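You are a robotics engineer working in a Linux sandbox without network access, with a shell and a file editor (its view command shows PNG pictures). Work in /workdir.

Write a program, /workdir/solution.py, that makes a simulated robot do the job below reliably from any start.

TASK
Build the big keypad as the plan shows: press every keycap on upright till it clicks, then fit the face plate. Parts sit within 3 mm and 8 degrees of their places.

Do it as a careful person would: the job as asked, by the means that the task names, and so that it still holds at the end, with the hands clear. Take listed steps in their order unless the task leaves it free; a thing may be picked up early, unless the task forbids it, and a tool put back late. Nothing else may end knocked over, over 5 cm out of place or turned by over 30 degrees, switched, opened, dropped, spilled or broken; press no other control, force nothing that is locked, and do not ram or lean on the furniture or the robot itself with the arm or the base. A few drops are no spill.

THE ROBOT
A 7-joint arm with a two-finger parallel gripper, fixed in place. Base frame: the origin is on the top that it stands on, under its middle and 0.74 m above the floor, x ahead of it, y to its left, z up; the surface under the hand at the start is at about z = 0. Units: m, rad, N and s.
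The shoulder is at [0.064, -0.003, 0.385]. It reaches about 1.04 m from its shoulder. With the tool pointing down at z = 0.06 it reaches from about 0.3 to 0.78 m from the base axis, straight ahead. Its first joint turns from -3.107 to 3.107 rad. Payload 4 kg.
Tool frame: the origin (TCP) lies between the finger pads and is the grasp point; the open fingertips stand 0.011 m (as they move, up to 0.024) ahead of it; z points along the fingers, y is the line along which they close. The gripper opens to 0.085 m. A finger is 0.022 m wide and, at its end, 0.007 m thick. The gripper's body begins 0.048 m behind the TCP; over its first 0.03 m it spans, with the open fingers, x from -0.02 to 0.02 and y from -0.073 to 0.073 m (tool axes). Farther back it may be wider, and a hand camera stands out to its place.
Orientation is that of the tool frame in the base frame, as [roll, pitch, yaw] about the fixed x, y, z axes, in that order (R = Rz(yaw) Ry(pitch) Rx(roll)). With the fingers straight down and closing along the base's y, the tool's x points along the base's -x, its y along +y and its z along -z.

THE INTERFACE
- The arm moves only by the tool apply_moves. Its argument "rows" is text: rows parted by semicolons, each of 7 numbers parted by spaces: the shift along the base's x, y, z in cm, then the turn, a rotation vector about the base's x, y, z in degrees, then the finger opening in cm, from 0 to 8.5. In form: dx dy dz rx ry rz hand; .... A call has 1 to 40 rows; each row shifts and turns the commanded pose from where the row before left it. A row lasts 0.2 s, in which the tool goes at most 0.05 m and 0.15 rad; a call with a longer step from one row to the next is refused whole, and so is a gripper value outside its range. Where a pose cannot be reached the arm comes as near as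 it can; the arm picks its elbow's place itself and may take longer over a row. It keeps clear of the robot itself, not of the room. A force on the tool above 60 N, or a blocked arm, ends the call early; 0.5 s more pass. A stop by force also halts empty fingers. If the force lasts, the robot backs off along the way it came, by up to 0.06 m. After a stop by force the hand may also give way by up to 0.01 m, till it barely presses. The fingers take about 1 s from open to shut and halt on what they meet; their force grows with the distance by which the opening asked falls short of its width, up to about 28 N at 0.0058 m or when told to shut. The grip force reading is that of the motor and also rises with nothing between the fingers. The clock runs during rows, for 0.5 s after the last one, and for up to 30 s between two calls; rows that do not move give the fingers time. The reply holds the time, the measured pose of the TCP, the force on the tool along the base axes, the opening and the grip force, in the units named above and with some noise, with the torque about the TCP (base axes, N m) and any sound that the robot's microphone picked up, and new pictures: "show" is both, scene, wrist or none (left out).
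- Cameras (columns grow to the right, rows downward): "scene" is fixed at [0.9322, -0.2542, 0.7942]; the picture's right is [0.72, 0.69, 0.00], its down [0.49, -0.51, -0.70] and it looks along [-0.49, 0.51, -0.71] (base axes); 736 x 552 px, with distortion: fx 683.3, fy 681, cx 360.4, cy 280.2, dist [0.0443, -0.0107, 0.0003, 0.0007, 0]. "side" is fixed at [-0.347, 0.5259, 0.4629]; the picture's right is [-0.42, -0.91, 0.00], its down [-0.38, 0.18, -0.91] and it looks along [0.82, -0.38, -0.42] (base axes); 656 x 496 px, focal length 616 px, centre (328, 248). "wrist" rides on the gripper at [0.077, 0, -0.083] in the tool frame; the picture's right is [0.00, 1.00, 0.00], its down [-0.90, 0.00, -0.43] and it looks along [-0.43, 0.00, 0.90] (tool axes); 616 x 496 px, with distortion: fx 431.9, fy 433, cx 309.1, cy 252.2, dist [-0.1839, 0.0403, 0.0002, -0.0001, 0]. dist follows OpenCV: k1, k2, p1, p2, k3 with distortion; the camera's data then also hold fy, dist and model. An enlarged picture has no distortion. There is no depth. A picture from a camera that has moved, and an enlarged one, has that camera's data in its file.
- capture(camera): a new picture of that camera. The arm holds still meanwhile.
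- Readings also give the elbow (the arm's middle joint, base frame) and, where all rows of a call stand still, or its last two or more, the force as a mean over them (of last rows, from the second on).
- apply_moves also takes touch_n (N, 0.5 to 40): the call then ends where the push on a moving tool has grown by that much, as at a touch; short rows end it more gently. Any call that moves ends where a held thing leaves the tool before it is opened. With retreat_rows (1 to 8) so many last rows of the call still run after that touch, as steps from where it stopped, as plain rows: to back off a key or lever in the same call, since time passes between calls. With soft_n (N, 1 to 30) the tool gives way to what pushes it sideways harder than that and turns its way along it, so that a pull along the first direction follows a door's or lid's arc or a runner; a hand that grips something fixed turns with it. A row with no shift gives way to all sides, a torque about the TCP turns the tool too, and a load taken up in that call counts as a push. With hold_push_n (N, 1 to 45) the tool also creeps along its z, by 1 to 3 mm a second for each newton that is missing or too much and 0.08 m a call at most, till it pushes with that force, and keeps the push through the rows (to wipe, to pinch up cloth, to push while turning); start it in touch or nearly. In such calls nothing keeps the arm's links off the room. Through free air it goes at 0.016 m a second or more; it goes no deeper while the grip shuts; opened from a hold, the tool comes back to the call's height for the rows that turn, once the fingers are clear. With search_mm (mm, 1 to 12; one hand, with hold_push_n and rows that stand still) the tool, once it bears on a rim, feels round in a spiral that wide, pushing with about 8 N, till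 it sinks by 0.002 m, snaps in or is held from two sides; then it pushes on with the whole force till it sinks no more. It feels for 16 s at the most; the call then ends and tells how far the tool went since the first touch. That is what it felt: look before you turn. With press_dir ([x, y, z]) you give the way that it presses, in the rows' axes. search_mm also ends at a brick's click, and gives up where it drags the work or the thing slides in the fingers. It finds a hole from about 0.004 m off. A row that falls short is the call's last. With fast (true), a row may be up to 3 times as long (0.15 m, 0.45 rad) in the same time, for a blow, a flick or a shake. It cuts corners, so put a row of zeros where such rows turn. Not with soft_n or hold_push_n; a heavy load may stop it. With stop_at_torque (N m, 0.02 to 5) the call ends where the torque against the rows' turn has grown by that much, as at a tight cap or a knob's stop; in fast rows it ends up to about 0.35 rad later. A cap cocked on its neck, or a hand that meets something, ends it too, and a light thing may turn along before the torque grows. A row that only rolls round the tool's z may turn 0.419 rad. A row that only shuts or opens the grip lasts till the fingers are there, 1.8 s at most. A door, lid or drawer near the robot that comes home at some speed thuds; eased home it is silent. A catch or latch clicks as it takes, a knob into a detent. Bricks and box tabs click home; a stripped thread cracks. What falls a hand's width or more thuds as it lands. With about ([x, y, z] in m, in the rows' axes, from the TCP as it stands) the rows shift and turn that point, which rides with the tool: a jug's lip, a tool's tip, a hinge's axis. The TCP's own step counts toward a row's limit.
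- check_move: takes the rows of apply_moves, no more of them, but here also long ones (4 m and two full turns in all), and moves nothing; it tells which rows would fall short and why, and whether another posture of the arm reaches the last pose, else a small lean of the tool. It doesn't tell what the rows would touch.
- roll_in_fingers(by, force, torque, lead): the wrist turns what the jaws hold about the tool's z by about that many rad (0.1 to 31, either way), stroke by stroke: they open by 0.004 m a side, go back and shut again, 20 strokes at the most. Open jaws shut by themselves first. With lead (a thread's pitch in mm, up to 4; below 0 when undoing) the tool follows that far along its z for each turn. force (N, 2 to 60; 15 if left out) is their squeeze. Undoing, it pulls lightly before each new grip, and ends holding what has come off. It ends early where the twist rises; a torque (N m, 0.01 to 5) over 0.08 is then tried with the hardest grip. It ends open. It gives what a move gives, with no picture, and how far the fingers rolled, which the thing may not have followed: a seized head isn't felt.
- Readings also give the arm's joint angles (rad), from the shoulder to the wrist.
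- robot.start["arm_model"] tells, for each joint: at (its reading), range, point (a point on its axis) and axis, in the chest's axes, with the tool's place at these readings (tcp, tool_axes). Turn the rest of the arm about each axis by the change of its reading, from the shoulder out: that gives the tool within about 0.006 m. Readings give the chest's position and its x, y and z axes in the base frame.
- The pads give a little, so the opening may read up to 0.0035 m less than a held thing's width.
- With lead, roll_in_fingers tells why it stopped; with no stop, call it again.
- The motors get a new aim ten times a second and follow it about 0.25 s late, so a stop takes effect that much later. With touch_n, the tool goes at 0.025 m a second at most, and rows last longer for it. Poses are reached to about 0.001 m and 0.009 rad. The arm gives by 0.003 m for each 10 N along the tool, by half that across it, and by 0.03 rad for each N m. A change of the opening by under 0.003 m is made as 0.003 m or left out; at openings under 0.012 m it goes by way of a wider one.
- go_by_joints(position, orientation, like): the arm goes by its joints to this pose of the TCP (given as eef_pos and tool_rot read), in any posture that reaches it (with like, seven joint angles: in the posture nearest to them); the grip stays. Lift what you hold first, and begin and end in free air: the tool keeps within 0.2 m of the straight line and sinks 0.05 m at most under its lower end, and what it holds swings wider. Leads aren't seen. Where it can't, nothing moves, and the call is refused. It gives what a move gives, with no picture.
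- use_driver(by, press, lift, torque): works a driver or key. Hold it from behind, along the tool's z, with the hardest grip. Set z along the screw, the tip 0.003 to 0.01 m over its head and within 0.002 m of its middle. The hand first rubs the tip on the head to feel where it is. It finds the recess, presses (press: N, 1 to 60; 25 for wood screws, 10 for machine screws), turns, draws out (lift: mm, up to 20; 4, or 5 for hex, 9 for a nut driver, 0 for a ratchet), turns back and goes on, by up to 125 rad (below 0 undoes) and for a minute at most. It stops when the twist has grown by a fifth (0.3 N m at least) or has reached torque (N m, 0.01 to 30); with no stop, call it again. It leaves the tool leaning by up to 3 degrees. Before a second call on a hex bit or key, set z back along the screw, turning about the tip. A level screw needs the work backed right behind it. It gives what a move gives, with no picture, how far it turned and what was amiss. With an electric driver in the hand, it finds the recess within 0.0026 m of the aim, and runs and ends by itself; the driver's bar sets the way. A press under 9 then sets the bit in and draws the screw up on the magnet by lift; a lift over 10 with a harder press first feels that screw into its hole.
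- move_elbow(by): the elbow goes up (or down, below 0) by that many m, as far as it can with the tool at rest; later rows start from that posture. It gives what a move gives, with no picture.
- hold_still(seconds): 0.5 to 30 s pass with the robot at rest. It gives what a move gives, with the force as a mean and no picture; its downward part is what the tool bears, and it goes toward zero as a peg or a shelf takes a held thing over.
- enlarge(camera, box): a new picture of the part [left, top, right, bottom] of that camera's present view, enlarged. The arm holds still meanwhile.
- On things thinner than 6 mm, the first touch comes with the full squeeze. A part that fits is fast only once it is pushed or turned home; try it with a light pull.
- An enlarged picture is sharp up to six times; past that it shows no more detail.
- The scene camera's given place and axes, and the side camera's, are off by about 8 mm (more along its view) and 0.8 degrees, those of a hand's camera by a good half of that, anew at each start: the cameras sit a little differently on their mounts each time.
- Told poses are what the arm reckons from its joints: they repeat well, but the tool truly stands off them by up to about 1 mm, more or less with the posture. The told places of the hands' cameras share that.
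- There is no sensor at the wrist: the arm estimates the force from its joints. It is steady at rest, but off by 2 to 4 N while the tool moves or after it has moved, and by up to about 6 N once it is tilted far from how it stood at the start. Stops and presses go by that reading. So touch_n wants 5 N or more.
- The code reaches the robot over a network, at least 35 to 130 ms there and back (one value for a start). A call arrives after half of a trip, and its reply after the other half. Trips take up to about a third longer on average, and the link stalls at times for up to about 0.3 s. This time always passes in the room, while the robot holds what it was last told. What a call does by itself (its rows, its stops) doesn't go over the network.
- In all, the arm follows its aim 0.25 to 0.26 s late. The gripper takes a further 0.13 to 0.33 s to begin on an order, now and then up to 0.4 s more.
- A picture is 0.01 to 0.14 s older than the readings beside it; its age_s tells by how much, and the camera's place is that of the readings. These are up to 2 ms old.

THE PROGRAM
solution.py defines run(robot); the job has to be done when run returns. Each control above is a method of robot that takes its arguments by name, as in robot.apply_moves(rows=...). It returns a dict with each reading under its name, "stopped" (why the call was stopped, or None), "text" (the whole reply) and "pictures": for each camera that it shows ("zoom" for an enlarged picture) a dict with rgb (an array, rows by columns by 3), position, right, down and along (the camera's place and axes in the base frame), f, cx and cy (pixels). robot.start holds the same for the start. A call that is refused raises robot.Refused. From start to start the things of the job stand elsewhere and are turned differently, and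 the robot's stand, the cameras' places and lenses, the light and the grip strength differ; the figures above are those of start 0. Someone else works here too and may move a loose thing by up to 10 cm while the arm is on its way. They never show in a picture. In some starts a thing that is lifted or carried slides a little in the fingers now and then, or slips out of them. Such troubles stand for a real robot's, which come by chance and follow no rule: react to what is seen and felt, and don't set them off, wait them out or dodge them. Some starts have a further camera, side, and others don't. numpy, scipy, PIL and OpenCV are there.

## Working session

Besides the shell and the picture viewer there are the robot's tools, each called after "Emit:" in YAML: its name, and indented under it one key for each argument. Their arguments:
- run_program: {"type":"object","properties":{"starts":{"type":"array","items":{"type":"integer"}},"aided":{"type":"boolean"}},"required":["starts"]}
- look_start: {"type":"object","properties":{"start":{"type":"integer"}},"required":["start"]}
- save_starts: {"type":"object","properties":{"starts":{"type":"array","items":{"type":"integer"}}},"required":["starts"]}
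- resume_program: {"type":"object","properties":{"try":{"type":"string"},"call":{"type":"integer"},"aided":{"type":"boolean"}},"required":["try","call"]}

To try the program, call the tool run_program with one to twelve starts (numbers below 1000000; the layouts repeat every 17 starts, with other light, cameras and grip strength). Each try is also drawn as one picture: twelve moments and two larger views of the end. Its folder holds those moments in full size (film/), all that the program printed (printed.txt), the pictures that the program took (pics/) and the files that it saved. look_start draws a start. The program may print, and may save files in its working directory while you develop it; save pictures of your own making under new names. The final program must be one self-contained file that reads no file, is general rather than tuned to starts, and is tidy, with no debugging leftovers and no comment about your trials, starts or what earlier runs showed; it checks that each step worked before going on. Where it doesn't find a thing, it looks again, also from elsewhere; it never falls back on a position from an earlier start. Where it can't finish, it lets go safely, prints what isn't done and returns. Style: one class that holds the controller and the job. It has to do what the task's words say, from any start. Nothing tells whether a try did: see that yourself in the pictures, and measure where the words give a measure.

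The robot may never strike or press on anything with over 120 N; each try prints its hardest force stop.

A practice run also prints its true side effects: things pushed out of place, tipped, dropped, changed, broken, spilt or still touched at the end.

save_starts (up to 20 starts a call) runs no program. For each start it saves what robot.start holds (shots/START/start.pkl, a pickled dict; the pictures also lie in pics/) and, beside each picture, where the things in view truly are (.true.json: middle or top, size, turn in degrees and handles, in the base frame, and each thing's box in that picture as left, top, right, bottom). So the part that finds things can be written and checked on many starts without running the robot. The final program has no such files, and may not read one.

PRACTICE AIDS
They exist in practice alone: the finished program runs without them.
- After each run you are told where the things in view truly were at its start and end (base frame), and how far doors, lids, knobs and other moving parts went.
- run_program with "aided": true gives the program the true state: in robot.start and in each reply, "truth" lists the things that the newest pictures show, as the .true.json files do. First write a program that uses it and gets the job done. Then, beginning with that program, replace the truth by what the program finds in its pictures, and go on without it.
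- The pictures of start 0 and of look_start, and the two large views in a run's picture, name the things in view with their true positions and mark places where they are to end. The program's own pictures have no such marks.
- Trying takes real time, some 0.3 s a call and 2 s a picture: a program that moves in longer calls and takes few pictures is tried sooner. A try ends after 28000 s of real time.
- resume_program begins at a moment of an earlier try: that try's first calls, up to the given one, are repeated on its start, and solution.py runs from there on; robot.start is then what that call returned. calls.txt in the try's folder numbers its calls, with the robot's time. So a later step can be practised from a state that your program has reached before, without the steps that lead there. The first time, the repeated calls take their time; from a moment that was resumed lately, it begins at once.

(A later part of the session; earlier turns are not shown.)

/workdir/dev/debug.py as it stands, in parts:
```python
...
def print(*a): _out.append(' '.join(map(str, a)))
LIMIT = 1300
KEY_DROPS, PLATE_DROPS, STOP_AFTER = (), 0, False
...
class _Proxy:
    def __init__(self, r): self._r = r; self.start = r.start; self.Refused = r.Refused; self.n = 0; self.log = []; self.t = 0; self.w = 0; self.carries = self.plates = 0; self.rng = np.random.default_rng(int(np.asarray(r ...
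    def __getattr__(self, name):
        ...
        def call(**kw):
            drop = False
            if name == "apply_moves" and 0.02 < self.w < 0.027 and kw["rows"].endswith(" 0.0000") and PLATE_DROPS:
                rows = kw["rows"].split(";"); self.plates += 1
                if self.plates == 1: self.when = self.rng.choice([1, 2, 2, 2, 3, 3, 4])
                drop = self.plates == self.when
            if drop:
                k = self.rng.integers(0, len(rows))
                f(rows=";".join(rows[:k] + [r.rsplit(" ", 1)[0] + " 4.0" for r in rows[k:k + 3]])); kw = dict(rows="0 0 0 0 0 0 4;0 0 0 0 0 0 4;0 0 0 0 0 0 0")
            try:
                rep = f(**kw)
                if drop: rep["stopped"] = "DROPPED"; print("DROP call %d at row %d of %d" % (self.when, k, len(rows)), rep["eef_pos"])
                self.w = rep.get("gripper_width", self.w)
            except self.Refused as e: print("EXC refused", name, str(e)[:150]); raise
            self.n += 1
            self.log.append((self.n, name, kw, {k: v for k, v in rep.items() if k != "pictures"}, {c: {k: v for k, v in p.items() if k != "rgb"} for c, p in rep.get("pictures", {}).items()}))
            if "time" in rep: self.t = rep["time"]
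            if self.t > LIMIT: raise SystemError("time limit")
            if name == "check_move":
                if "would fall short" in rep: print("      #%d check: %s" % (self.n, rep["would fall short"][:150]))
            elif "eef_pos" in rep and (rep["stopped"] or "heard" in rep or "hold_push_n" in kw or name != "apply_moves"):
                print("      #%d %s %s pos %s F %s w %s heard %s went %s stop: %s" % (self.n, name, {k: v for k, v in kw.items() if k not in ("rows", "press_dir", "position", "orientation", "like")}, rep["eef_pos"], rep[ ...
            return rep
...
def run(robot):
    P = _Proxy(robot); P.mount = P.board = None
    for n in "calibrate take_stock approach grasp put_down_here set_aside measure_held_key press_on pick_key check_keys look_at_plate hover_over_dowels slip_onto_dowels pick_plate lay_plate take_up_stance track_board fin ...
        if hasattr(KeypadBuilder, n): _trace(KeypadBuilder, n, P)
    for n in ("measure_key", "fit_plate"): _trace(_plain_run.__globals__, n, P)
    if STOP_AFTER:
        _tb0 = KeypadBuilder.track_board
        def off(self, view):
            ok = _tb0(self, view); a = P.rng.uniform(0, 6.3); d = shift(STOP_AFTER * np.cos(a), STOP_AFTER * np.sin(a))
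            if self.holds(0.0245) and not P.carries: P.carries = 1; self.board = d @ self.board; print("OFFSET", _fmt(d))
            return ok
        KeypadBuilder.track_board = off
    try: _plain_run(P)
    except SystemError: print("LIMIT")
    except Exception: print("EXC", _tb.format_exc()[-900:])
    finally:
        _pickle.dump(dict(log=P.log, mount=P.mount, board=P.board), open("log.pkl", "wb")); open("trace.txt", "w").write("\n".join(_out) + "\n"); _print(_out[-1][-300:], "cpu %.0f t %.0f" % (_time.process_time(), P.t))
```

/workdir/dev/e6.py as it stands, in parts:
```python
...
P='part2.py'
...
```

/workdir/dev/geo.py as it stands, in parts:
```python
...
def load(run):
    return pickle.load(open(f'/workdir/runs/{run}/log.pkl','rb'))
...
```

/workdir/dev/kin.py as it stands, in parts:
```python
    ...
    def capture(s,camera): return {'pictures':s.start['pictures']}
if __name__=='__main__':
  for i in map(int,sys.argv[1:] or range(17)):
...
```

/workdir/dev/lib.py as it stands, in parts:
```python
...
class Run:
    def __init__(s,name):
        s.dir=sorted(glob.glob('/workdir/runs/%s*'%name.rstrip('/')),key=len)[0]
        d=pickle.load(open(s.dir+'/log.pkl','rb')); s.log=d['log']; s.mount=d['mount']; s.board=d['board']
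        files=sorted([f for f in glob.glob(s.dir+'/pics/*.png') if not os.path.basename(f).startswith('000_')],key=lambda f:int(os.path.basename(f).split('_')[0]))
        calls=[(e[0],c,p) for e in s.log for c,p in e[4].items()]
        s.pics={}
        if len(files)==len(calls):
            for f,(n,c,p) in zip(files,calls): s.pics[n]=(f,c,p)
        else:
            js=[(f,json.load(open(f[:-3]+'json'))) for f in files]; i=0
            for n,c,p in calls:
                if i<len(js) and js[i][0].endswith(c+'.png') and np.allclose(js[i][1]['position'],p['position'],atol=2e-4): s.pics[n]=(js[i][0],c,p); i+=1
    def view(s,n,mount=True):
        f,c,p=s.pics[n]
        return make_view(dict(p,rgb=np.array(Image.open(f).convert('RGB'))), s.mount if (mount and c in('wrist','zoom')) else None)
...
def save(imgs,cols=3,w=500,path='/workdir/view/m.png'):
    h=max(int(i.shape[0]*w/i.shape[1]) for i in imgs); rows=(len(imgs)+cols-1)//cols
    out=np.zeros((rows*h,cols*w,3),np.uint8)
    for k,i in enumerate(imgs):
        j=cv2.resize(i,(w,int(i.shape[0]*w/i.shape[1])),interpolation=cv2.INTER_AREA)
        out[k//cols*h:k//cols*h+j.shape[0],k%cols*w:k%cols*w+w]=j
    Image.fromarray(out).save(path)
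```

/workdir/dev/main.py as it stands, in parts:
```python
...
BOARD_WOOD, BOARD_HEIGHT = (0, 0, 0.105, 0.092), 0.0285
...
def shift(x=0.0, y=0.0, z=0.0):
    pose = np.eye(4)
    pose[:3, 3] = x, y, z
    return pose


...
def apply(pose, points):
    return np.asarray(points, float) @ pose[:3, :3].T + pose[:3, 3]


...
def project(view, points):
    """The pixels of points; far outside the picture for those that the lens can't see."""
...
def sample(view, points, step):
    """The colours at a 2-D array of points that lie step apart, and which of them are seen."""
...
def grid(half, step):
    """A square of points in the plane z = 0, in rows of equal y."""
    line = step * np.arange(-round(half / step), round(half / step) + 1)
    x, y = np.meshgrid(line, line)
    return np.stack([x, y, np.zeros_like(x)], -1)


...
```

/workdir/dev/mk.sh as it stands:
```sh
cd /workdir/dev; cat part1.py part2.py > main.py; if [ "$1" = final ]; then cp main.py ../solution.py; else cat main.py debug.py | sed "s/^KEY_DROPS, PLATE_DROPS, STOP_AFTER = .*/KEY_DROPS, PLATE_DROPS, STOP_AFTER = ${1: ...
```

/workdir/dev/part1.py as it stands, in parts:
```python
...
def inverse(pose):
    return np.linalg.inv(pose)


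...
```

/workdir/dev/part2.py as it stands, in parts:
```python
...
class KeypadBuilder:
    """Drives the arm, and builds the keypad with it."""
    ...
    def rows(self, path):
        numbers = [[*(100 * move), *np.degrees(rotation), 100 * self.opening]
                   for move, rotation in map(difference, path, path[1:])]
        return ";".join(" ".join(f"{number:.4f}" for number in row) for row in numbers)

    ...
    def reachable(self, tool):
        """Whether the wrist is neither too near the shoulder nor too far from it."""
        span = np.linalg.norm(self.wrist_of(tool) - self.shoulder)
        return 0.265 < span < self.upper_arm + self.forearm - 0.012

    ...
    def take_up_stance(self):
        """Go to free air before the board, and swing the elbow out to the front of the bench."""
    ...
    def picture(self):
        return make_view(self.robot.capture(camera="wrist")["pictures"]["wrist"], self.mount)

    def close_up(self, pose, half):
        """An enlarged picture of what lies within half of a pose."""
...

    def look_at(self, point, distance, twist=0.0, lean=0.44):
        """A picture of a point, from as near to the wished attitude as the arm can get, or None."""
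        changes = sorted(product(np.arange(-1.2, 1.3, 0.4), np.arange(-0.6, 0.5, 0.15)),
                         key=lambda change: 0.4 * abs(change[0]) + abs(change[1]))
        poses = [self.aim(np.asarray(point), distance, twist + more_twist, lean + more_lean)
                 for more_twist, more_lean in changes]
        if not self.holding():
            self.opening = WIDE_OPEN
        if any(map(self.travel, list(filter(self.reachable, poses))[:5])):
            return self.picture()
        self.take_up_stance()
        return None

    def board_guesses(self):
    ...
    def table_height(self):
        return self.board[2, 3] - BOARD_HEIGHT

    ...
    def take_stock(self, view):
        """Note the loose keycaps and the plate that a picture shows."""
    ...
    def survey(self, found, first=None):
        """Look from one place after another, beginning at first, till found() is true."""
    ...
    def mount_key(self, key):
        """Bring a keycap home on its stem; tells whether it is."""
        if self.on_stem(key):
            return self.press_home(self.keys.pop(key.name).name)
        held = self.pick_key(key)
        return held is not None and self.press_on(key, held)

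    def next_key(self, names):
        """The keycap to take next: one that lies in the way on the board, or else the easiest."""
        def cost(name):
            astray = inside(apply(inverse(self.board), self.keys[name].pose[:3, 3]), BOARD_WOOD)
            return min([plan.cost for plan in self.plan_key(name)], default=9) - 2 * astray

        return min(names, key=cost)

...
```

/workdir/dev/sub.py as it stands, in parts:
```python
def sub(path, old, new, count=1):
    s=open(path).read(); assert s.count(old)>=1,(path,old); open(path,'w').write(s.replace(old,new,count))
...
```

```bash
cd /workdir; cat > solution.py <<'E'
def run(robot):
    print(robot.start.get("text"))
E
```

```text
(no output)
```

Emit:
resume_program:
  try: "021_start308"
  call: 280

```text
start 308: the program ran to its end; ended at 400 s after 0 calls; force stops 0; side effects: none; picture: runs/023_start308/film.png
truly, at the start (base frame, m): face plate middle [0.724, 0.334, 0.018], turned -3.0 degrees; number keycap middle [0.09, 0.239, 0.012], turned 8.0 degrees; clear keycap middle [0.15, 0.239, 0.012], turned -5.0 degrees; number keycap middle [0.21, 0.239, 0.012], turned 84.0 degrees; number keycap middle [0.27, 0.239, 0.012], turned -12.0 degrees; number keycap middle [0.09, 0.311, 0.012], turned -6.0 degrees; number keycap middle [0.15, 0.311, 0.012], turned -88.0 degrees; confirm keycap middle [0.21, 0.311, 0.012], turned 4.0 degrees; number keycap middle [0.27, 0.311, 0.012], turned 14.0 degrees; number keycap middle [0.626, 0.203, 0.012], turned -10.0 degrees; number keycap middle [0.686, 0.2, 0.012], turned 3.0 degrees; cancel keycap middle [0.746, 0.196, 0.012], turned -6.0 degrees; number keycap middle [0.806, 0.193, 0.012], turned 90.0 degrees; switch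 board middle [0.45, 0.27, 0.029], turned 0.0 degrees; large keycap tray middle [0.722, 0.3, 0.006], turned -3.0 degrees
truly, at the end (base frame, m): face plate middle [0.724, 0.334, 0.018], turned -3.0 degrees; number keycap middle [0.387, 0.208, 0.042], turned 0.0 degrees; clear keycap middle [0.335, 0.287, 0.014], turned 10.0 degrees; number keycap middle [0.429, 0.292, 0.042], turned 0.0 degrees; number keycap middle [0.471, 0.208, 0.042], turned 0.0 degrees; number keycap middle [0.387, 0.25, 0.042], turned 0.0 degrees; number keycap middle [0.387, 0.292, 0.042], turned 0.0 degrees; confirm keycap middle [0.513, 0.208, 0.042], turned 0.0 degrees; number keycap middle [0.471, 0.25, 0.042], turned 0.0 degrees; number keycap middle [0.471, 0.292, 0.042], turned 0.0 degrees; number keycap middle [0.429, 0.208, 0.042], turned 0.0 degrees; cancel keycap middle [0.513, 0.292, 0.042], turned 0.0 degrees; number keycap middle [0.806, 0.193, 0.012], turned 90.0 degrees; switch board middle [0.45, 0.27, 0.029], turned 0.0 degrees; small keycap tray middle [0.18, 0.275, 0.006], turned 0.0 degrees; keypad plan middle [0.441, 0.566, 0.133], turned 0.0 degrees
time: 400.4
eef_pos: [0.3535, 0.2937, 0.0984]
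tool_rot: [-3.138, 0.089, 1.522]
wrist_force: [-1.0, 1.2, 0.8]
moment: [-0.41, -0.16, -0.08]
gripper_width: 0.0
finger_force: 17.4
joint angles: [0.161, 1.194, -1.168, 1.871, 1.255, 1.176, -0.347]
elbow: [0.446, 0.0531, 0.5449]
joints allow a turn about the tool's z of: [4.712, -3.491]
chest position: [0.0002, 0.0001, 0.3849]
chest axes: [[1.0, -0.0001, 0.0], [0.0001, 1.0, 0.0], [0.0, 0.0, 1.0]]
stopped in row 8: the held thing left the tool; the commanded pose is now the measured one
```

```bash
cd /workdir/dev; sh mk.sh final; cmp ../solution.py good_021.py && echo restored; ls -d ../runs/015*; for d in ../runs/015*; do echo $d; grep -n "DROP" $d/trace.txt | head -5 | cut -c1-150; tail -1 $d/trace.txt; done; cat sub.py; cat odd.py; ls ../shots | head -30; nproc
```

```text
restored
../runs/015_start1
../runs/015_start10
../runs/015_start13
../runs/015_start3
../runs/015_start6
../runs/015_start8
../runs/015_start1
31:DROP at row 2 of 9 [0.2318, -0.3528, 0.097]
32:      #58 apply_moves {} pos [0.2318, -0.3528, 0.097] F [0.6, -1.4, -0.9] w 0.0 heard None went None stop: DROPPED
167:DROP at row 1 of 10 [0.2089, -0.5279, 0.0967]
168:      #263 apply_moves {} pos [0.2089, -0.5279, 0.0967] F [0.6, -0.9, -0.8] w 0.0 heard None went None stop: DROPPED
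226:DROP at row 1 of 11 [0.3304, -0.1465, 0.0982]
Not done: keycaps 9 are not on, so the face plate is not fitted either.
../runs/015_start10
34:DROP at row 9 of 14 [0.5292, 0.099, 0.0966]
35:      #65 apply_moves {} pos [0.5292, 0.099, 0.0966] F [-1.1, -0.8, -0.3] w 0.0 heard None went None stop: DROPPED
171:DROP at row 3 of 8 [0.4706, 0.2901, 0.0964]
172:      #271 apply_moves {} pos [0.4706, 0.2901, 0.0964] F [-0.4, -0.1, -1.0] w 0.0 heard None went None stop: DROPPED
256:DROP at row 7 of 11 [0.387, 0.2093, 0.0978]
Not done: keycaps 7, Confirm are not on, so the face plate is not fitted either.
../runs/015_start13
39:DROP at row 2 of 9 [0.4541, 0.2285, 0.0976]
40:      #72 apply_moves {} pos [0.4541, 0.2285, 0.0976] F [-1.2, -1.6, -1.0] w 0.0 heard None went None stop: DROPPED
87:DROP at row 5 of 11 [0.404, 0.2728, 0.0971]
88:      #146 apply_moves {} pos [0.404, 0.2728, 0.0971] F [-0.6, 0.2, -2.2] w 0.0 heard None went None stop: DROPPED
321:DROP at row 4 of 19 [0.2859, 0.3213, 0.0979]
Not done: keycaps 4, 6 are not on, so the face plate is not fitted either.
../runs/015_start3
37:DROP at row 3 of 14 [0.3558, 0.2544, 0.0952]
38:      #69 apply_moves {} pos [0.3558, 0.2544, 0.0952] F [-1.2, -0.9, -0.9] w 0.0 heard None went None stop: DROPPED
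90:DROP at row 7 of 11 [0.387, 0.2496, 0.0969]
91:      #146 apply_moves {} pos [0.387, 0.2496, 0.0969] F [-2.4, 0.6, 0.6] w 0.0 heard None went None stop: DROPPED
164:DROP at row 11 of 19 [0.3408, 0.3084, 0.0972]
The keypad is built.
../runs/015_start6
32:DROP at row 7 of 12 [0.514, 0.2072, 0.0971]
33:      #59 apply_moves {} pos [0.514, 0.2072, 0.0971] F [-1.2, -0.3, -0.4] w 0.0 heard None went None stop: DROPPED
85:DROP at row 8 of 11 [0.3858, 0.2506, 0.0977]
86:      #133 apply_moves {} pos [0.3858, 0.2506, 0.0977] F [-1.3, 0.1, -0.3] w 0.0 heard None went None stop: DROPPED
159:DROP at row 8 of 10 [0.4278, 0.2089, 0.097]
Not done: keycaps 8 are not on, so the face plate is not fitted either.
../runs/015_start8
31:DROP at row 9 of 12 [0.5128, 0.2074, 0.0973]
32:      #58 apply_moves {} pos [0.5128, 0.2074, 0.0973] F [0.1, -0.6, 2.4] w 0.0 heard None went None stop: DROPPED
72:DROP at row 13 of 15 [0.4288, 0.2898, 0.0981]
73:      #120 apply_moves {} pos [0.4288, 0.2898, 0.0981] F [2.6, 2.2, 0.3] w 0.0 heard None went None stop: DROPPED
132:DROP at row 8 of 19 [0.2935, 0.3189, 0.0982]
The keypad is built.
def sub(path, old, new, count=1):
    s=open(path).read(); assert s.count(old)>=1,(path,old); open(path,'w').write(s.replace(old,new,count))
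def between(path, first, last, new):
    s=open(path).read(); a=s.index(first); b=s.index(last,a); open(path,'w').write(s[:a]+new+s[b:])
from lib import *
import re
for d in sorted(glob.glob('/workdir/runs/%s_*'%sys.argv[1])):
    if not os.path.exists(d+'/trace.txt'): continue
    T=open(d+'/trace.txt').read().splitlines(); L=pickle.load(open(d+'/log.pkl','rb'))['log']; ev=[]; last=None; slides=[]
    for l in T:
        s=l.strip(); m=re.match(r'(\w+)\((\w+)?.*\) #(\d+)-(\d+) t(\d+) -> (.*)',s)
        if not m:
            if s.startswith(('EXC','LIMIT','Not done','DROP')): ev.append(s[:80] if s[0]!='D' else 'DROP'+s[s.index('['):].replace(' ',''))
            continue
        f,a,n0,n1,t,r=m.groups()
        if f in('put_down_here','set_aside','find_board_again') or (f=='take_up_stance' and int(n0)>5): ev.append('%s#%s'%(f,n0))
        elif r in('None','False') and f not in('take_stock','take_up_stance','fit_plate','pick_key'): ev.append('%s(%s)#%s'%(f,a or '',n0))
        if f=='measure_held_key' and r!='None':
            P=re.findall(r'<[^>]*>',s); e=inverse(pose_of(P[-2]))@pose_of(P[-1]); dd=np.linalg.norm(e[:3,3]); an=np.degrees(np.linalg.norm(difference(np.eye(4),e)[1]))
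            if dd>0.0018 or an>3: slides.append('%s#%s:%.1fmm/%.0f'%(a,n0,dd*1e3,an))
    heard=[(e[0],e[3]['heard']) for e in L if e[3].get('heard') and e[3]['heard']!='snap']
    stops=[(e[0],e[3]['stopped'][:70]) for e in L if e[3].get('stopped') and 'touch_n' not in e[2]]
    print(os.path.basename(d)[4:],'snaps',sum('snap' in str(e[3].get('heard')) for e in L),'looks',sum(l.startswith('take_stock') for l in T),*ev,'| slides',*slides,'|',*heard,*stops)
0
1
10
11
12
13
14
15
16
2
3
4
5
6
7
8
9
2
```

```bash
cd /workdir/dev; cat > lost.py <<'E'
from lib import *
imgs=[]
for n in ('1','10','13','6'):
    R=Run('015_start%s/'%n) if n!='1' else Run('015_start1')
    ns=sorted(R.pics)
    # last pictures that look at the board
    c=[k for k in ns[-60:] if R.pics[k][1]=='wrist']
    best=sorted(c,key=lambda k:np.linalg.norm(project(R.view(k),apply(R.board,[(0,-0.02,0)]))[0]-(308,200)))
    for k in (best[0],best[4]):
        imgs.append(R.view(k).blurred[0].astype(np.uint8))
    print(R.dir,best[0],best[4])
save(imgs,4,480)
E
python3 lost.py
```

```text
/workdir/runs/015_start1 302 465
/workdir/runs/015_start10 405 608
/workdir/runs/015_start13 578 527
/workdir/runs/015_start6 696 626
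```

View /workdir/view/m.png

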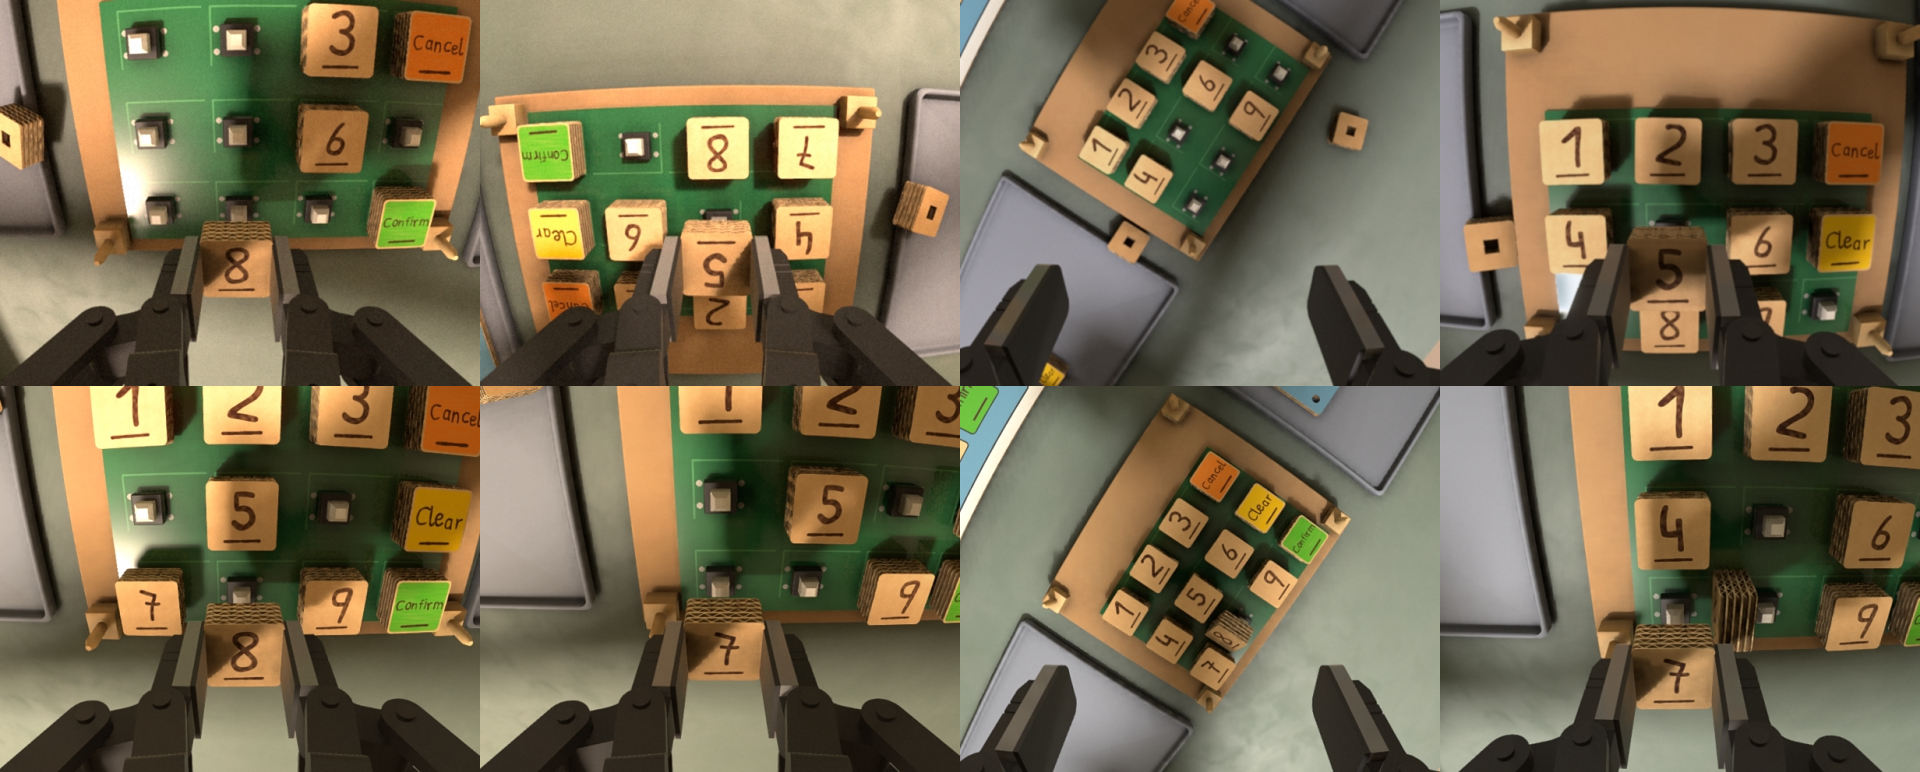

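```bash
cd /workdir/dev; cat > sock.py <<'E'
from lib import *
R=Run('015_start10')
imgs=[]
ks=[k for k in sorted(R.pics) if 60<k<125 and R.pics[k][1]=='wrist']
for k in ks:
    v=R.view(k); P=shift(0.56,0.12,R.board[2,3]-BOARD_HEIGHT+0.015)
    c,seen=sample(v,apply(P,grid(0.06,0.0004)),0.0004)
    if seen.mean()>0.7: imgs.append(c.astype(np.uint8)[::-1]); print(k,v.camera[:3,3].round(3))
save(imgs[:8],4,301)
import json,glob
for s in (0,3,5,9,12):
    f=glob.glob('/workdir/shots/%d/pics/*scene*.true.json'%s)+glob.glob('/workdir/shots/%d/*scene*.true.json'%s)
    d=json.load(open(f[0]))
    for t in (d if isinstance(d,list) else d.get('things',d)):
        if 'keycap' not in str(t.get('name')) or 'tray' in t['name']: print(s,{k:v for k,v in t.items() if k in('name','middle','size','top')})
E
python3 sock.py
```

```text
70 [0.531 0.095 0.31 ]
73 [0.473 0.165 0.31 ]
76 [ 0.499 -0.015  0.31 ]
79 [0.699 0.063 0.31 ]
82 [0.574 0.325 0.311]
106 [0.533 0.099 0.31 ]
109 [0.473 0.171 0.311]
112 [ 0.503 -0.013  0.31 ]
115 [0.703 0.068 0.31 ]
0 {'name': 'face plate', 'size': [0.208, 0.18, 0.027]}
0 {'name': 'keypad plan', 'size': [0.42, 0.193, 0.265]}
0 {'name': 'switch board', 'size': [0.21, 0.184, 0.057]}
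0 {'name': 'small keycap tray', 'size': [0.26, 0.2, 0.011]}
3 {'name': 'face plate', 'size': [0.208, 0.18, 0.027]}
3 {'name': 'switch board', 'size': [0.21, 0.184, 0.057]}
3 {'name': 'large keycap tray', 'size': [0.26, 0.29, 0.011]}
3 {'name': 'keypad plan', 'size': [0.42, 0.193, 0.265]}
5 {'name': 'face plate', 'size': [0.208, 0.18, 0.027]}
5 {'name': 'switch board', 'size': [0.21, 0.184, 0.057]}
5 {'name': 'keypad plan', 'size': [0.42, 0.193, 0.265]}
5 {'name': 'small keycap tray', 'size': [0.26, 0.2, 0.011]}
9 {'name': 'face plate', 'size': [0.208, 0.18, 0.027]}
9 {'name': 'switch board', 'size': [0.21, 0.184, 0.057]}
9 {'name': 'small keycap tray', 'size': [0.26, 0.2, 0.011]}
9 {'name': 'large keycap tray', 'size': [0.26, 0.29, 0.011]}
12 {'name': 'face plate', 'size': [0.208, 0.18, 0.027]}
12 {'name': 'switch board', 'size': [0.21, 0.184, 0.057]}
12 {'name': 'small keycap tray', 'size': [0.26, 0.2, 0.011]}
12 {'name': 'keypad plan', 'size': [0.42, 0.193, 0.265]}
```

View /workdir/view/m.png

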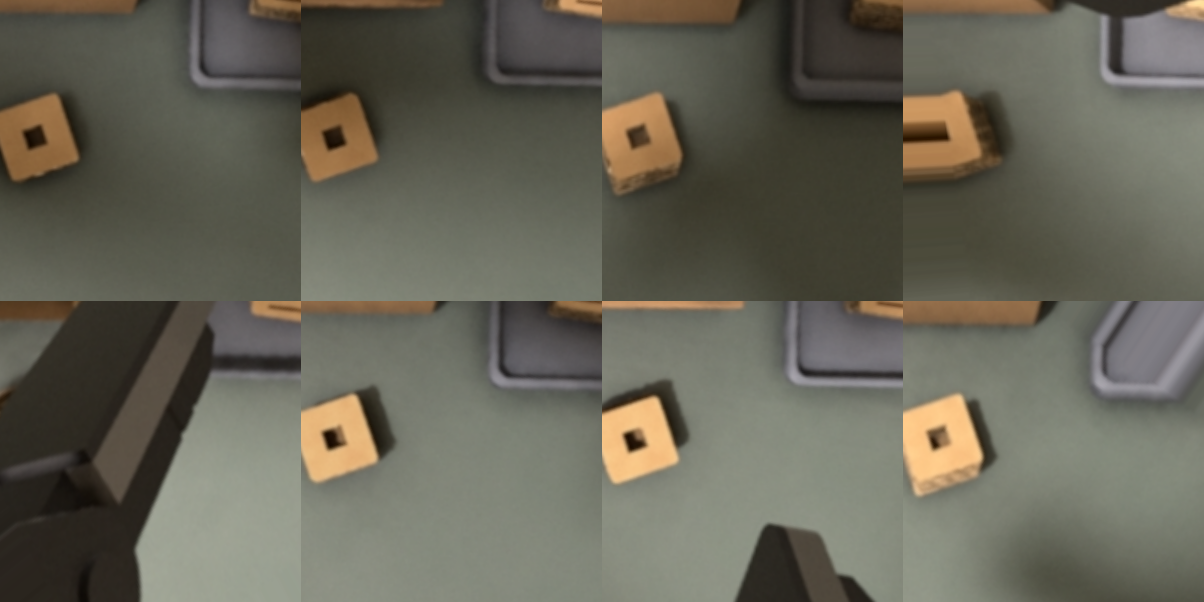

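```bash
cd /workdir/dev; cp part1.py part1_021.py; cp part2.py part2_021.py; cp debug.py debug_021.py; python3 - <<'E'
from sub import *
sub('part2.py','''        if any(map(self.travel, list(filter(self.reachable, poses))[:5])):
            return self.picture()
        self.take_up_stance()
        return None
''','''        if any(map(self.travel, list(filter(self.in_free_air, poses))[:5])):
            return self.picture()
        self.take_up_stance()
        return None
''')
sub('part2.py','''    def look_at(self, point, distance, twist=0.0, lean=0.44):''','''    def in_free_air(self, tool):
        """Whether the hand can stand at a pose, over the parts and with its camera short of the plan."""
        relative = inverse(self.bench) @ tool
        return self.reachable(tool) and relative[2, 3] > 0.06 and (relative @ self.camera_on_tool)[1, 3] < 0.25

    def look_at(self, point, distance, twist=0.0, lean=0.44):''')
sub('debug.py','''            if drop:
                k = self''','''            if name == "apply_moves" and self.armed and len(kw["rows"].split(";")) > 4:
                self.armed = False; rows = kw["rows"].split(";")
                k = self.rng.integers(max(0, len(rows) - 11), len(rows) - 2)
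                f(rows=";".join(rows[:k] + [r.rsplit(" ", 1)[0] + " 3.6" for r in rows[k:k + 3]]))
                rep = f(rows="0 0 0 0 0 0 3.6;0 0 0 0 0 0 3.6;0 0 0 0 0 0 0"); rep["stopped"] = "DROPPED"; self.w = 0; self.n += 1
                print("DROP key at row %d of %d" % (k, len(rows)), rep["eef_pos"])
                self.log.append((self.n, name, kw, {k: v for k, v in rep.items() if k != "pictures"}, {}))
                return rep
            if drop:
                k = self''')
sub('debug.py','self.carries = self.plates = 0;','self.carries = self.plates = self.keys = 0; self.armed = False; self.dropped = set();')
sub('debug.py','''    if STOP_AFTER:''','''    _hover = KeypadBuilder.hover_over_stem
    def hover(self, key, held):
        if key.name not in P.dropped:
            P.dropped.add(key.name); P.armed = len(P.dropped) in KEY_DROPS
        return _hover(self, key, held)
    KeypadBuilder.hover_over_stem = hover
    if os.environ.get("X") or COLLECT:
        _mk = KeypadBuilder.mount_key
        def mk(self, key):
            ok = _mk(self, key)
            if not ok and key.name not in self.keys and self.last_seen is not None:
                point = (*self.last_seen[:2, 3], self.table_height() + BOARD_HEIGHT); n0 = P.n
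                view = self.look_at(point, 0.3); self.take_stock(view)
                if key.name not in self.keys:
                    ring = [P.n]
                    for twist in np.radians((0, 60, 120, 180, -120, -60)):
                        if self.look_at(point, 0.3, twist, -0.26): ring.append(P.n); self.close_up(shift(*point), 0.1)
                    P.cases.append(dict(name=key.name, point=point, ring=ring, board=self.board, known=[k.pose for k in self.keys.values()] + list(map(self.seat, self.seated)), seated=set(self.seated)))
                    print("CASE", key.name, ring); SEATS_SKIP.add(key.name)
            return ok
        KeypadBuilder.mount_key = mk
        def mks(self):
            self.survey(lambda: len(self.keys) == 12)
            for _ in range(20):
                names = [n for n in self.keys if n not in SEATS_SKIP]
                if not names: break
                name = self.next_key(names)
                if self.mount_key(self.keys[name]): self.seated.add(name)
            return False
        KeypadBuilder.mount_keys = mks
    if STOP_AFTER:''')
sub('debug.py','os.environ.get("X") or COLLECT','COLLECT')
sub('debug.py','LIMIT = 1300','LIMIT = 3000\nSEATS_SKIP = set()\nCOLLECT = False')
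sub('debug.py','P.mount = P.board = None','P.mount = P.board = None; P.cases = []')
sub('debug.py','dict(log=P.log, mount=P.mount, board=P.board)','dict(log=P.log, mount=P.mount, board=P.board, cases=P.cases)')
sub('lib.py',"s.board=d['board']","s.board=d['board']; s.cases=d.get('cases',[])")
E
sh mk.sh "range(1,13), 0, False"; sed -i 's/^COLLECT = False/COLLECT = True/' ../solution.py; grep -n "^KEY_DROPS\|^COLLECT" ../solution.py
```

```text
1410:COLLECT = True
1411:KEY_DROPS, PLATE_DROPS, STOP_AFTER = range(1,13), 0, False
```

Emit:
run_program:
  starts: [0,1,3,7,10,13]
  aided: true

```text
start 0: the program ran to its end; ended at 724 s after 536 calls; force stops 0; side effects: none; picture: runs/024_start0/film.png
truly, at the start (base frame, m): face plate middle [0.712, 0.33, 0.018], turned 0.0 degrees; number keycap middle [0.09, 0.239, 0.012], turned 8.0 degrees; clear keycap middle [0.15, 0.239, 0.012], turned -5.0 degrees; number keycap middle [0.21, 0.239, 0.012], turned 84.0 degrees; number keycap middle [0.27, 0.239, 0.012], turned -12.0 degrees; number keycap middle [0.09, 0.311, 0.012], turned -6.0 degrees; number keycap middle [0.15, 0.311, 0.012], turned -88.0 degrees; confirm keycap middle [0.21, 0.311, 0.012], turned 4.0 degrees; number keycap middle [0.27, 0.311, 0.012], turned 14.0 degrees; number keycap middle [0.621, 0.195, 0.012], turned -7.0 degrees; number keycap middle [0.681, 0.194, 0.012], turned 6.0 degrees; cancel keycap middle [0.741, 0.194, 0.012], turned -3.0 degrees; number keycap middle [0.801, 0.193, 0.012], turned 93.0 degrees; keypad plan middle [0.439, 0.555, 0.133], turned 0.0 degrees; switch board middle [0.45, 0.27, 0.029], turned 0.0 degrees; small keycap tray middle [0.18, 0.275, 0.006], turned 0.0 degrees
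truly, at the end (base frame, m): face plate middle [0.712, 0.33, 0.018], turned 0.0 degrees; number keycap middle [0.388, 0.207, 0.042], turned 0.0 degrees; clear keycap middle [0.325, 0.27, 0.014], turned -84.0 degrees; number keycap middle [0.41, 0.296, 0.043], turned 34.0 degrees; number keycap middle [0.472, 0.208, 0.042], turned 0.0 degrees; number keycap middle [0.387, 0.249, 0.042], turned 0.0 degrees; number keycap middle [0.324, 0.324, 0.013], turned 176.0 degrees; confirm keycap middle [0.362, 0.286, 0.036], turned -17.0 degrees; number keycap middle [0.471, 0.25, 0.042], turned 0.0 degrees; number keycap middle [0.471, 0.292, 0.042], turned 0.0 degrees; number keycap middle [0.43, 0.208, 0.042], turned 0.0 degrees; cancel keycap middle [0.513, 0.292, 0.042], turned 0.0 degrees; number keycap middle [0.449, 0.25, 0.043], turned 26.0 degrees; switch board middle [0.45, 0.27, 0.029], turned 0.0 degrees; large keycap tray middle [0.712, 0.296, 0.006], turned 0.0 degrees; keypad plan middle [0.439, 0.555, 0.133], turned 0.0 degrees
Not done: keycaps not pressed on: 1, 2, 5, Clear, Confirm; face plate not fitted. cpu 68 t 724

start 1: the program ran to its end; ended at 777 s after 565 calls; force stops 0; side effects: none; picture: runs/024_start1/film.png
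truly, at the start (base frame, m): face plate middle [0.328, -0.67, 0.018], turned -89.0 degrees; number keycap middle [0.239, -0.04, 0.012], turned -82.0 degrees; clear keycap middle [0.239, -0.1, 0.012], turned -95.0 degrees; number keycap middle [0.239, -0.16, 0.012], turned -6.0 degrees; number keycap middle [0.239, -0.22, 0.012], turned -102.0 degrees; number keycap middle [0.311, -0.04, 0.012], turned -96.0 degrees; number keycap middle [0.311, -0.1, 0.012], turned -178.0 degrees; confirm keycap middle [0.311, -0.16, 0.012], turned -86.0 degrees; number keycap middle [0.311, -0.22, 0.012], turned -76.0 degrees; number keycap middle [0.19, -0.583, 0.012], turned -96.0 degrees; number keycap middle [0.191, -0.643, 0.012], turned -83.0 degrees; cancel keycap middle [0.192, -0.703, 0.012], turned -92.0 degrees; number keycap middle [0.194, -0.763, 0.012], turned 4.0 degrees
truly, at the end (base frame, m): face plate middle [0.328, -0.67, 0.018], turned -89.0 degrees; number keycap middle [0.239, -0.04, 0.012], turned -82.0 degrees; clear keycap middle [0.239, -0.1, 0.012], turned -95.0 degrees; number keycap middle [0.277, -0.246, 0.016], turned -51.0 degrees; number keycap middle [0.221, -0.384, 0.042], turned -96.0 degrees; number keycap middle [0.257, -0.325, 0.042], turned -94.0 degrees; number keycap middle [0.318, -0.259, 0.019], turned -118.0 degrees; confirm keycap middle [0.282, -0.35, 0.036], turned -57.0 degrees; number keycap middle [0.253, -0.409, 0.042], turned -93.0 degrees; number keycap middle [0.295, -0.411, 0.042], turned -93.0 degrees; number keycap middle [0.213, -0.486, 0.04], turned -93.0 degrees; cancel keycap middle [0.293, -0.453, 0.042], turned -94.0 degrees; number keycap middle [0.194, -0.763, 0.012], turned 4.0 degrees; small keycap tray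 middle [0.275, -0.13, 0.006], turned -90.0 degrees; switch board middle [0.274, -0.389, 0.029], turned -93.0 degrees; keypad plan middle [0.558, -0.387, 0.133], turned -90.0 degrees
Not done: keycaps not pressed on: 1, 2, 5, Clear, 7, 8, 9, Confirm; face plate not fitted. cpu 96 t 777

start 3: the program ran to its end; ended at 568 s after 417 calls; force stops 0; side effects: none; picture: runs/024_start3/film.png
truly, at the start (base frame, m): face plate middle [0.719, 0.345, 0.018], turned -1.0 degrees; number keycap middle [0.09, 0.243, 0.012], turned 6.0 degrees; clear keycap middle [0.15, 0.241, 0.012], turned -7.0 degrees; number keycap middle [0.209, 0.238, 0.012], turned 82.0 degrees; number keycap middle [0.269, 0.236, 0.012], turned -14.0 degrees; number keycap middle [0.092, 0.315, 0.012], turned -8.0 degrees; number keycap middle [0.152, 0.313, 0.012], turned -90.0 degrees; confirm keycap middle [0.212, 0.31, 0.012], turned 2.0 degrees; number keycap middle [0.272, 0.308, 0.012], turned 12.0 degrees; number keycap middle [0.628, 0.21, 0.012], turned -8.0 degrees; number keycap middle [0.681, 0.219, 0.012], turned -83.0 degrees; cancel keycap middle [0.759, 0.19, 0.012], turned -148.0 degrees; number keycap middle [0.82, 0.22, 0.012], turned 28.0 degrees; switch board middle [0.45, 0.27, 0.029], turned 0.0 degrees; large keycap tray middle [0.719, 0.311, 0.006], turned -1.0 degrees; keypad plan middle [0.45, 0.57, 0.133], turned 0.0 degrees
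truly, at the end (base frame, m): face plate middle [0.719, 0.345, 0.018], turned -1.0 degrees; number keycap middle [0.386, 0.208, 0.042], turned 0.0 degrees; clear keycap middle [0.15, 0.241, 0.012], turned -7.0 degrees; number keycap middle [0.429, 0.292, 0.042], turned 0.0 degrees; number keycap middle [0.47, 0.207, 0.042], turned 0.0 degrees; number keycap middle [0.1, 0.338, 0.012], turned 152.0 degrees; number keycap middle [0.318, 0.3, 0.016], turned -117.0 degrees; confirm keycap middle [0.512, 0.207, 0.042], turned 0.0 degrees; number keycap middle [0.471, 0.249, 0.042], turned -1.0 degrees; number keycap middle [0.577, 0.25, 0.014], turned 6.0 degrees; number keycap middle [0.428, 0.208, 0.042], turned 0.0 degrees; cancel keycap middle [0.759, 0.19, 0.012], turned -148.0 degrees; number keycap middle [0.82, 0.22, 0.012], turned 28.0 degrees; switch board middle [0.45, 0.269, 0.029], turned 0.0 degrees; small keycap tray middle [0.181, 0.275, 0.006], turned -2.0 degrees; keypad plan middle [0.45, 0.57, 0.133], turned 0.0 degrees
Not done: keycaps not pressed on: 1, 3, Cancel, 4, 5, Clear; face plate not fitted. cpu 61 t 568

start 7: the program ran to its end; ended at 613 s after 468 calls; force stops 0; side effects: none; picture: runs/024_start7/film.png
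truly, at the start (base frame, m): face plate middle [0.714, 0.333, 0.018], turned -3.0 degrees; number keycap middle [0.09, 0.239, 0.012], turned 8.0 degrees; clear keycap middle [0.15, 0.239, 0.012], turned -5.0 degrees; number keycap middle [0.21, 0.239, 0.012], turned 84.0 degrees; number keycap middle [0.27, 0.239, 0.012], turned -12.0 degrees; number keycap middle [0.09, 0.311, 0.012], turned -6.0 degrees; number keycap middle [0.15, 0.311, 0.012], turned -88.0 degrees; confirm keycap middle [0.21, 0.311, 0.012], turned 4.0 degrees; number keycap middle [0.27, 0.311, 0.012], turned 14.0 degrees; number keycap middle [0.616, 0.203, 0.012], turned -10.0 degrees; number keycap middle [0.676, 0.199, 0.012], turned 3.0 degrees; cancel keycap middle [0.723, 0.189, 0.012], turned -117.0 degrees; number keycap middle [0.796, 0.192, 0.012], turned 90.0 degrees; switch board middle [0.45, 0.27, 0.029], turned 0.0 degrees; keypad plan middle [0.455, 0.57, 0.133], turned 0.0 degrees; small keycap tray middle [0.18, 0.275, 0.006], turned 0.0 degrees
truly, at the end (base frame, m): face plate middle [0.714, 0.333, 0.018], turned -3.0 degrees; number keycap middle [0.326, 0.25, 0.014], turned 1.0 degrees; clear keycap middle [0.252, 0.245, 0.012], turned -23.0 degrees; number keycap middle [0.429, 0.291, 0.042], turned -2.0 degrees; number keycap middle [0.471, 0.207, 0.042], turned 0.0 degrees; number keycap middle [0.198, 0.32, 0.018], turned 19.0 degrees; number keycap middle [0.387, 0.291, 0.042], turned 1.0 degrees; confirm keycap middle [0.233, 0.312, 0.012], turned 0.0 degrees; number keycap middle [0.501, 0.247, 0.044], turned 179.0 degrees; number keycap middle [0.471, 0.291, 0.042], turned 0.0 degrees; number keycap middle [0.429, 0.207, 0.042], turned 0.0 degrees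; cancel keycap middle [0.587, 0.283, 0.018], turned -28.0 degrees; number keycap middle [0.796, 0.192, 0.012], turned 90.0 degrees; switch board middle [0.45, 0.269, 0.029], turned 0.0 degrees; large keycap tray middle [0.712, 0.299, 0.006], turned -3.0 degrees; keypad plan middle [0.455, 0.57, 0.133], turned 0.0 degrees
Not done: keycaps not pressed on: Cancel, 4, 5, 6, Clear, 7, Confirm; face plate not fitted. cpu 71 t 613

start 10: the program ran to its end; ended at 582 s after 440 calls; force stops 0; side effects: none; picture: runs/024_start10/film.png
truly, at the start (base frame, m): face plate middle [0.71, 0.324, 0.018], turned -1.0 degrees; number keycap middle [0.09, 0.239, 0.012], turned 8.0 degrees; clear keycap middle [0.15, 0.239, 0.012], turned -5.0 degrees; number keycap middle [0.21, 0.239, 0.012], turned 84.0 degrees; number keycap middle [0.27, 0.239, 0.012], turned -12.0 degrees; number keycap middle [0.09, 0.311, 0.012], turned -6.0 degrees; number keycap middle [0.15, 0.311, 0.012], turned -88.0 degrees; confirm keycap middle [0.21, 0.311, 0.012], turned 4.0 degrees; number keycap middle [0.27, 0.311, 0.012], turned 14.0 degrees; number keycap middle [0.618, 0.189, 0.012], turned -8.0 degrees; number keycap middle [0.676, 0.199, 0.012], turned -156.0 degrees; cancel keycap middle [0.738, 0.187, 0.012], turned -4.0 degrees; number keycap middle [0.814, 0.191, 0.012], turned -70.0 degrees; switch board middle [0.45, 0.27, 0.029], turned 0.0 degrees; large keycap tray middle [0.71, 0.29, 0.006], turned -1.0 degrees; keypad plan middle [0.47, 0.56, 0.133], turned 2.0 degrees
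truly, at the end (base frame, m): face plate middle [0.71, 0.324, 0.018], turned -1.0 degrees; number keycap middle [0.387, 0.208, 0.042], turned 0.0 degrees; clear keycap middle [0.513, 0.25, 0.042], turned 0.0 degrees; number keycap middle [0.429, 0.292, 0.042], turned -1.0 degrees; number keycap middle [0.471, 0.208, 0.042], turned 0.0 degrees; number keycap middle [0.387, 0.25, 0.042], turned 1.0 degrees; number keycap middle [0.387, 0.292, 0.042], turned 0.0 degrees; confirm keycap middle [0.227, 0.309, 0.012], turned 13.0 degrees; number keycap middle [0.257, 0.308, 0.012], turned 13.0 degrees; number keycap middle [0.572, 0.226, 0.015], turned -1.0 degrees; number keycap middle [0.676, 0.199, 0.012], turned -156.0 degrees; cancel keycap middle [0.571, 0.28, 0.014], turned 0.0 degrees; number keycap middle [0.814, 0.191, 0.012], turned -70.0 degrees; switch board middle [0.45, 0.27, 0.029], turned 0.0 degrees; large keycap tray middle [0.71, 0.29, 0.006], turned -1.0 degrees; small keycap tray middle [0.18, 0.275, 0.006], turned 0.0 degrees
Not done: keycaps not pressed on: 3, Cancel, 5, 6, 8, Confirm; face plate not fitted. cpu 64 t 582

start 13: the program ran to its end; ended at 626 s after 478 calls; force stops 0; side effects: none; picture: runs/024_start13/film.png
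truly, at the start (base frame, m): face plate middle [0.759, 0.347, 0.018], turned 0.0 degrees; number keycap middle [0.14, 0.239, 0.012], turned 8.0 degrees; clear keycap middle [0.2, 0.239, 0.012], turned -5.0 degrees; number keycap middle [0.26, 0.239, 0.012], turned 84.0 degrees; number keycap middle [0.32, 0.239, 0.012], turned -12.0 degrees; number keycap middle [0.14, 0.311, 0.012], turned -6.0 degrees; number keycap middle [0.2, 0.311, 0.012], turned -88.0 degrees; confirm keycap middle [0.26, 0.311, 0.012], turned 4.0 degrees; number keycap middle [0.32, 0.311, 0.012], turned 14.0 degrees; number keycap middle [0.668, 0.211, 0.012], turned -7.0 degrees; number keycap middle [0.907, 0.198, 0.008], turned -97.0 degrees; cancel keycap middle [0.788, 0.21, 0.012], turned -3.0 degrees; number keycap middle [0.744, 0.101, 0.008], turned -87.0 degrees; switch board middle [0.5, 0.27, 0.029], turned 0.0 degrees; keypad plan middle [0.5, 0.57, 0.133], turned 0.0 degrees; small keycap tray middle [0.23, 0.275, 0.006], turned 0.0 degrees
truly, at the end (base frame, m): face plate middle [0.759, 0.347, 0.018], turned 0.0 degrees; number keycap middle [0.437, 0.208, 0.042], turned 0.0 degrees; clear keycap middle [0.375, 0.286, 0.013], turned -1.0 degrees; number keycap middle [0.392, 0.282, 0.034], turned 27.0 degrees; number keycap middle [0.521, 0.208, 0.042], turned 0.0 degrees; number keycap middle [0.342, 0.298, 0.02], turned -2.0 degrees; number keycap middle [0.437, 0.292, 0.042], turned -1.0 degrees; confirm keycap middle [0.563, 0.208, 0.042], turned 0.0 degrees; number keycap middle [0.317, 0.31, 0.012], turned 16.0 degrees; number keycap middle [0.682, 0.228, 0.012], turned -174.0 degrees; number keycap middle [0.907, 0.198, 0.008], turned -97.0 degrees; cancel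 keycap middle [0.66, 0.267, 0.018], turned -13.0 degrees; number keycap middle [0.635, 0.211, 0.018], turned -154.0 degrees; switch board middle [0.5, 0.27, 0.029], turned 0.0 degrees; large keycap tray middle [0.758, 0.313, 0.006], turned 0.0 degrees; keypad plan middle [0.5, 0.57, 0.133], turned 0.0 degrees
Not done: keycaps not pressed on: 2, 3, Cancel, 4, 5, 6, Clear, 8; face plate not fitted. cpu 76 t 626
```

```bash
cd /workdir/dev; cp good_021.py ../solution.py; cat > cases.py <<'E'
from lib import *
ORDER=['7','Clear','2','9','4','1','Confirm','6','3','8','Cancel','5']
def all_cases():
    out=[]
    for s in (0,1,3,7,10,13):
        R=Run('024_start%d'%s)
        for c in R.cases:
            c['R']=R; c['s']=s; c['truth']=None
            for n in c['ring']:
                for e in R.log[n-1:n+1]:
                    ks=[t for t in e[3].get('truth',[]) if t['name'].endswith('keycap')]
                    cand=[t for t in ks if min([np.linalg.norm(apply(k,(0,0,-0.0075))-t['middle']) for k in c['known']]+[1])>0.008]
                    if cand:
                        t=min(cand,key=lambda t:np.linalg.norm(np.array(t['middle'][:2])-c['point'][:2]))
                        if c['truth'] is None or np.linalg.norm(np.array(t['middle'][:2])-c['point'][:2])<np.linalg.norm(np.array(c['truth']['middle'][:2])-c['point'][:2]): c['truth']=t
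            out.append(c)
    return out
if __name__=='__main__':
    C=all_cases(); imgs=[]
    print(C[0]['truth'])
    for i,c in enumerate(C):
        t=c['truth']; print(i,c['s'],c['name'],len(c['ring']),t['name'][:7],t['middle'],t['size'],'d %.3f'%np.linalg.norm(np.array(t['middle'][:2])-c['point'][:2]))
        v=c['R'].view(c['ring'][0]); im=sample(v,np.array(t['middle'])+grid(0.04,0.0004),0.0004)[0][::-1].astype(np.uint8).copy()
        cv2.putText(im,'%d %s'%(i,c['name']),(3,16),0,0.55,(255,255,255),1); imgs.append(im)
    save(imgs,7,201)
E
python3 cases.py
```

```text
Traceback (most recent call last):
  File "/workdir/dev/cases.py", line 19, in <module>
    C=all_cases(); imgs=[]
  File "/workdir/dev/cases.py", line 12, in all_cases
    cand=[t for t in ks if min([np.linalg.norm(apply(k,(0,0,-0.0075))-t['middle']) for k in c['known']]+[1])>0.008]
                                                                      ~^^^^^^^^^^
KeyError: 'middle'
```

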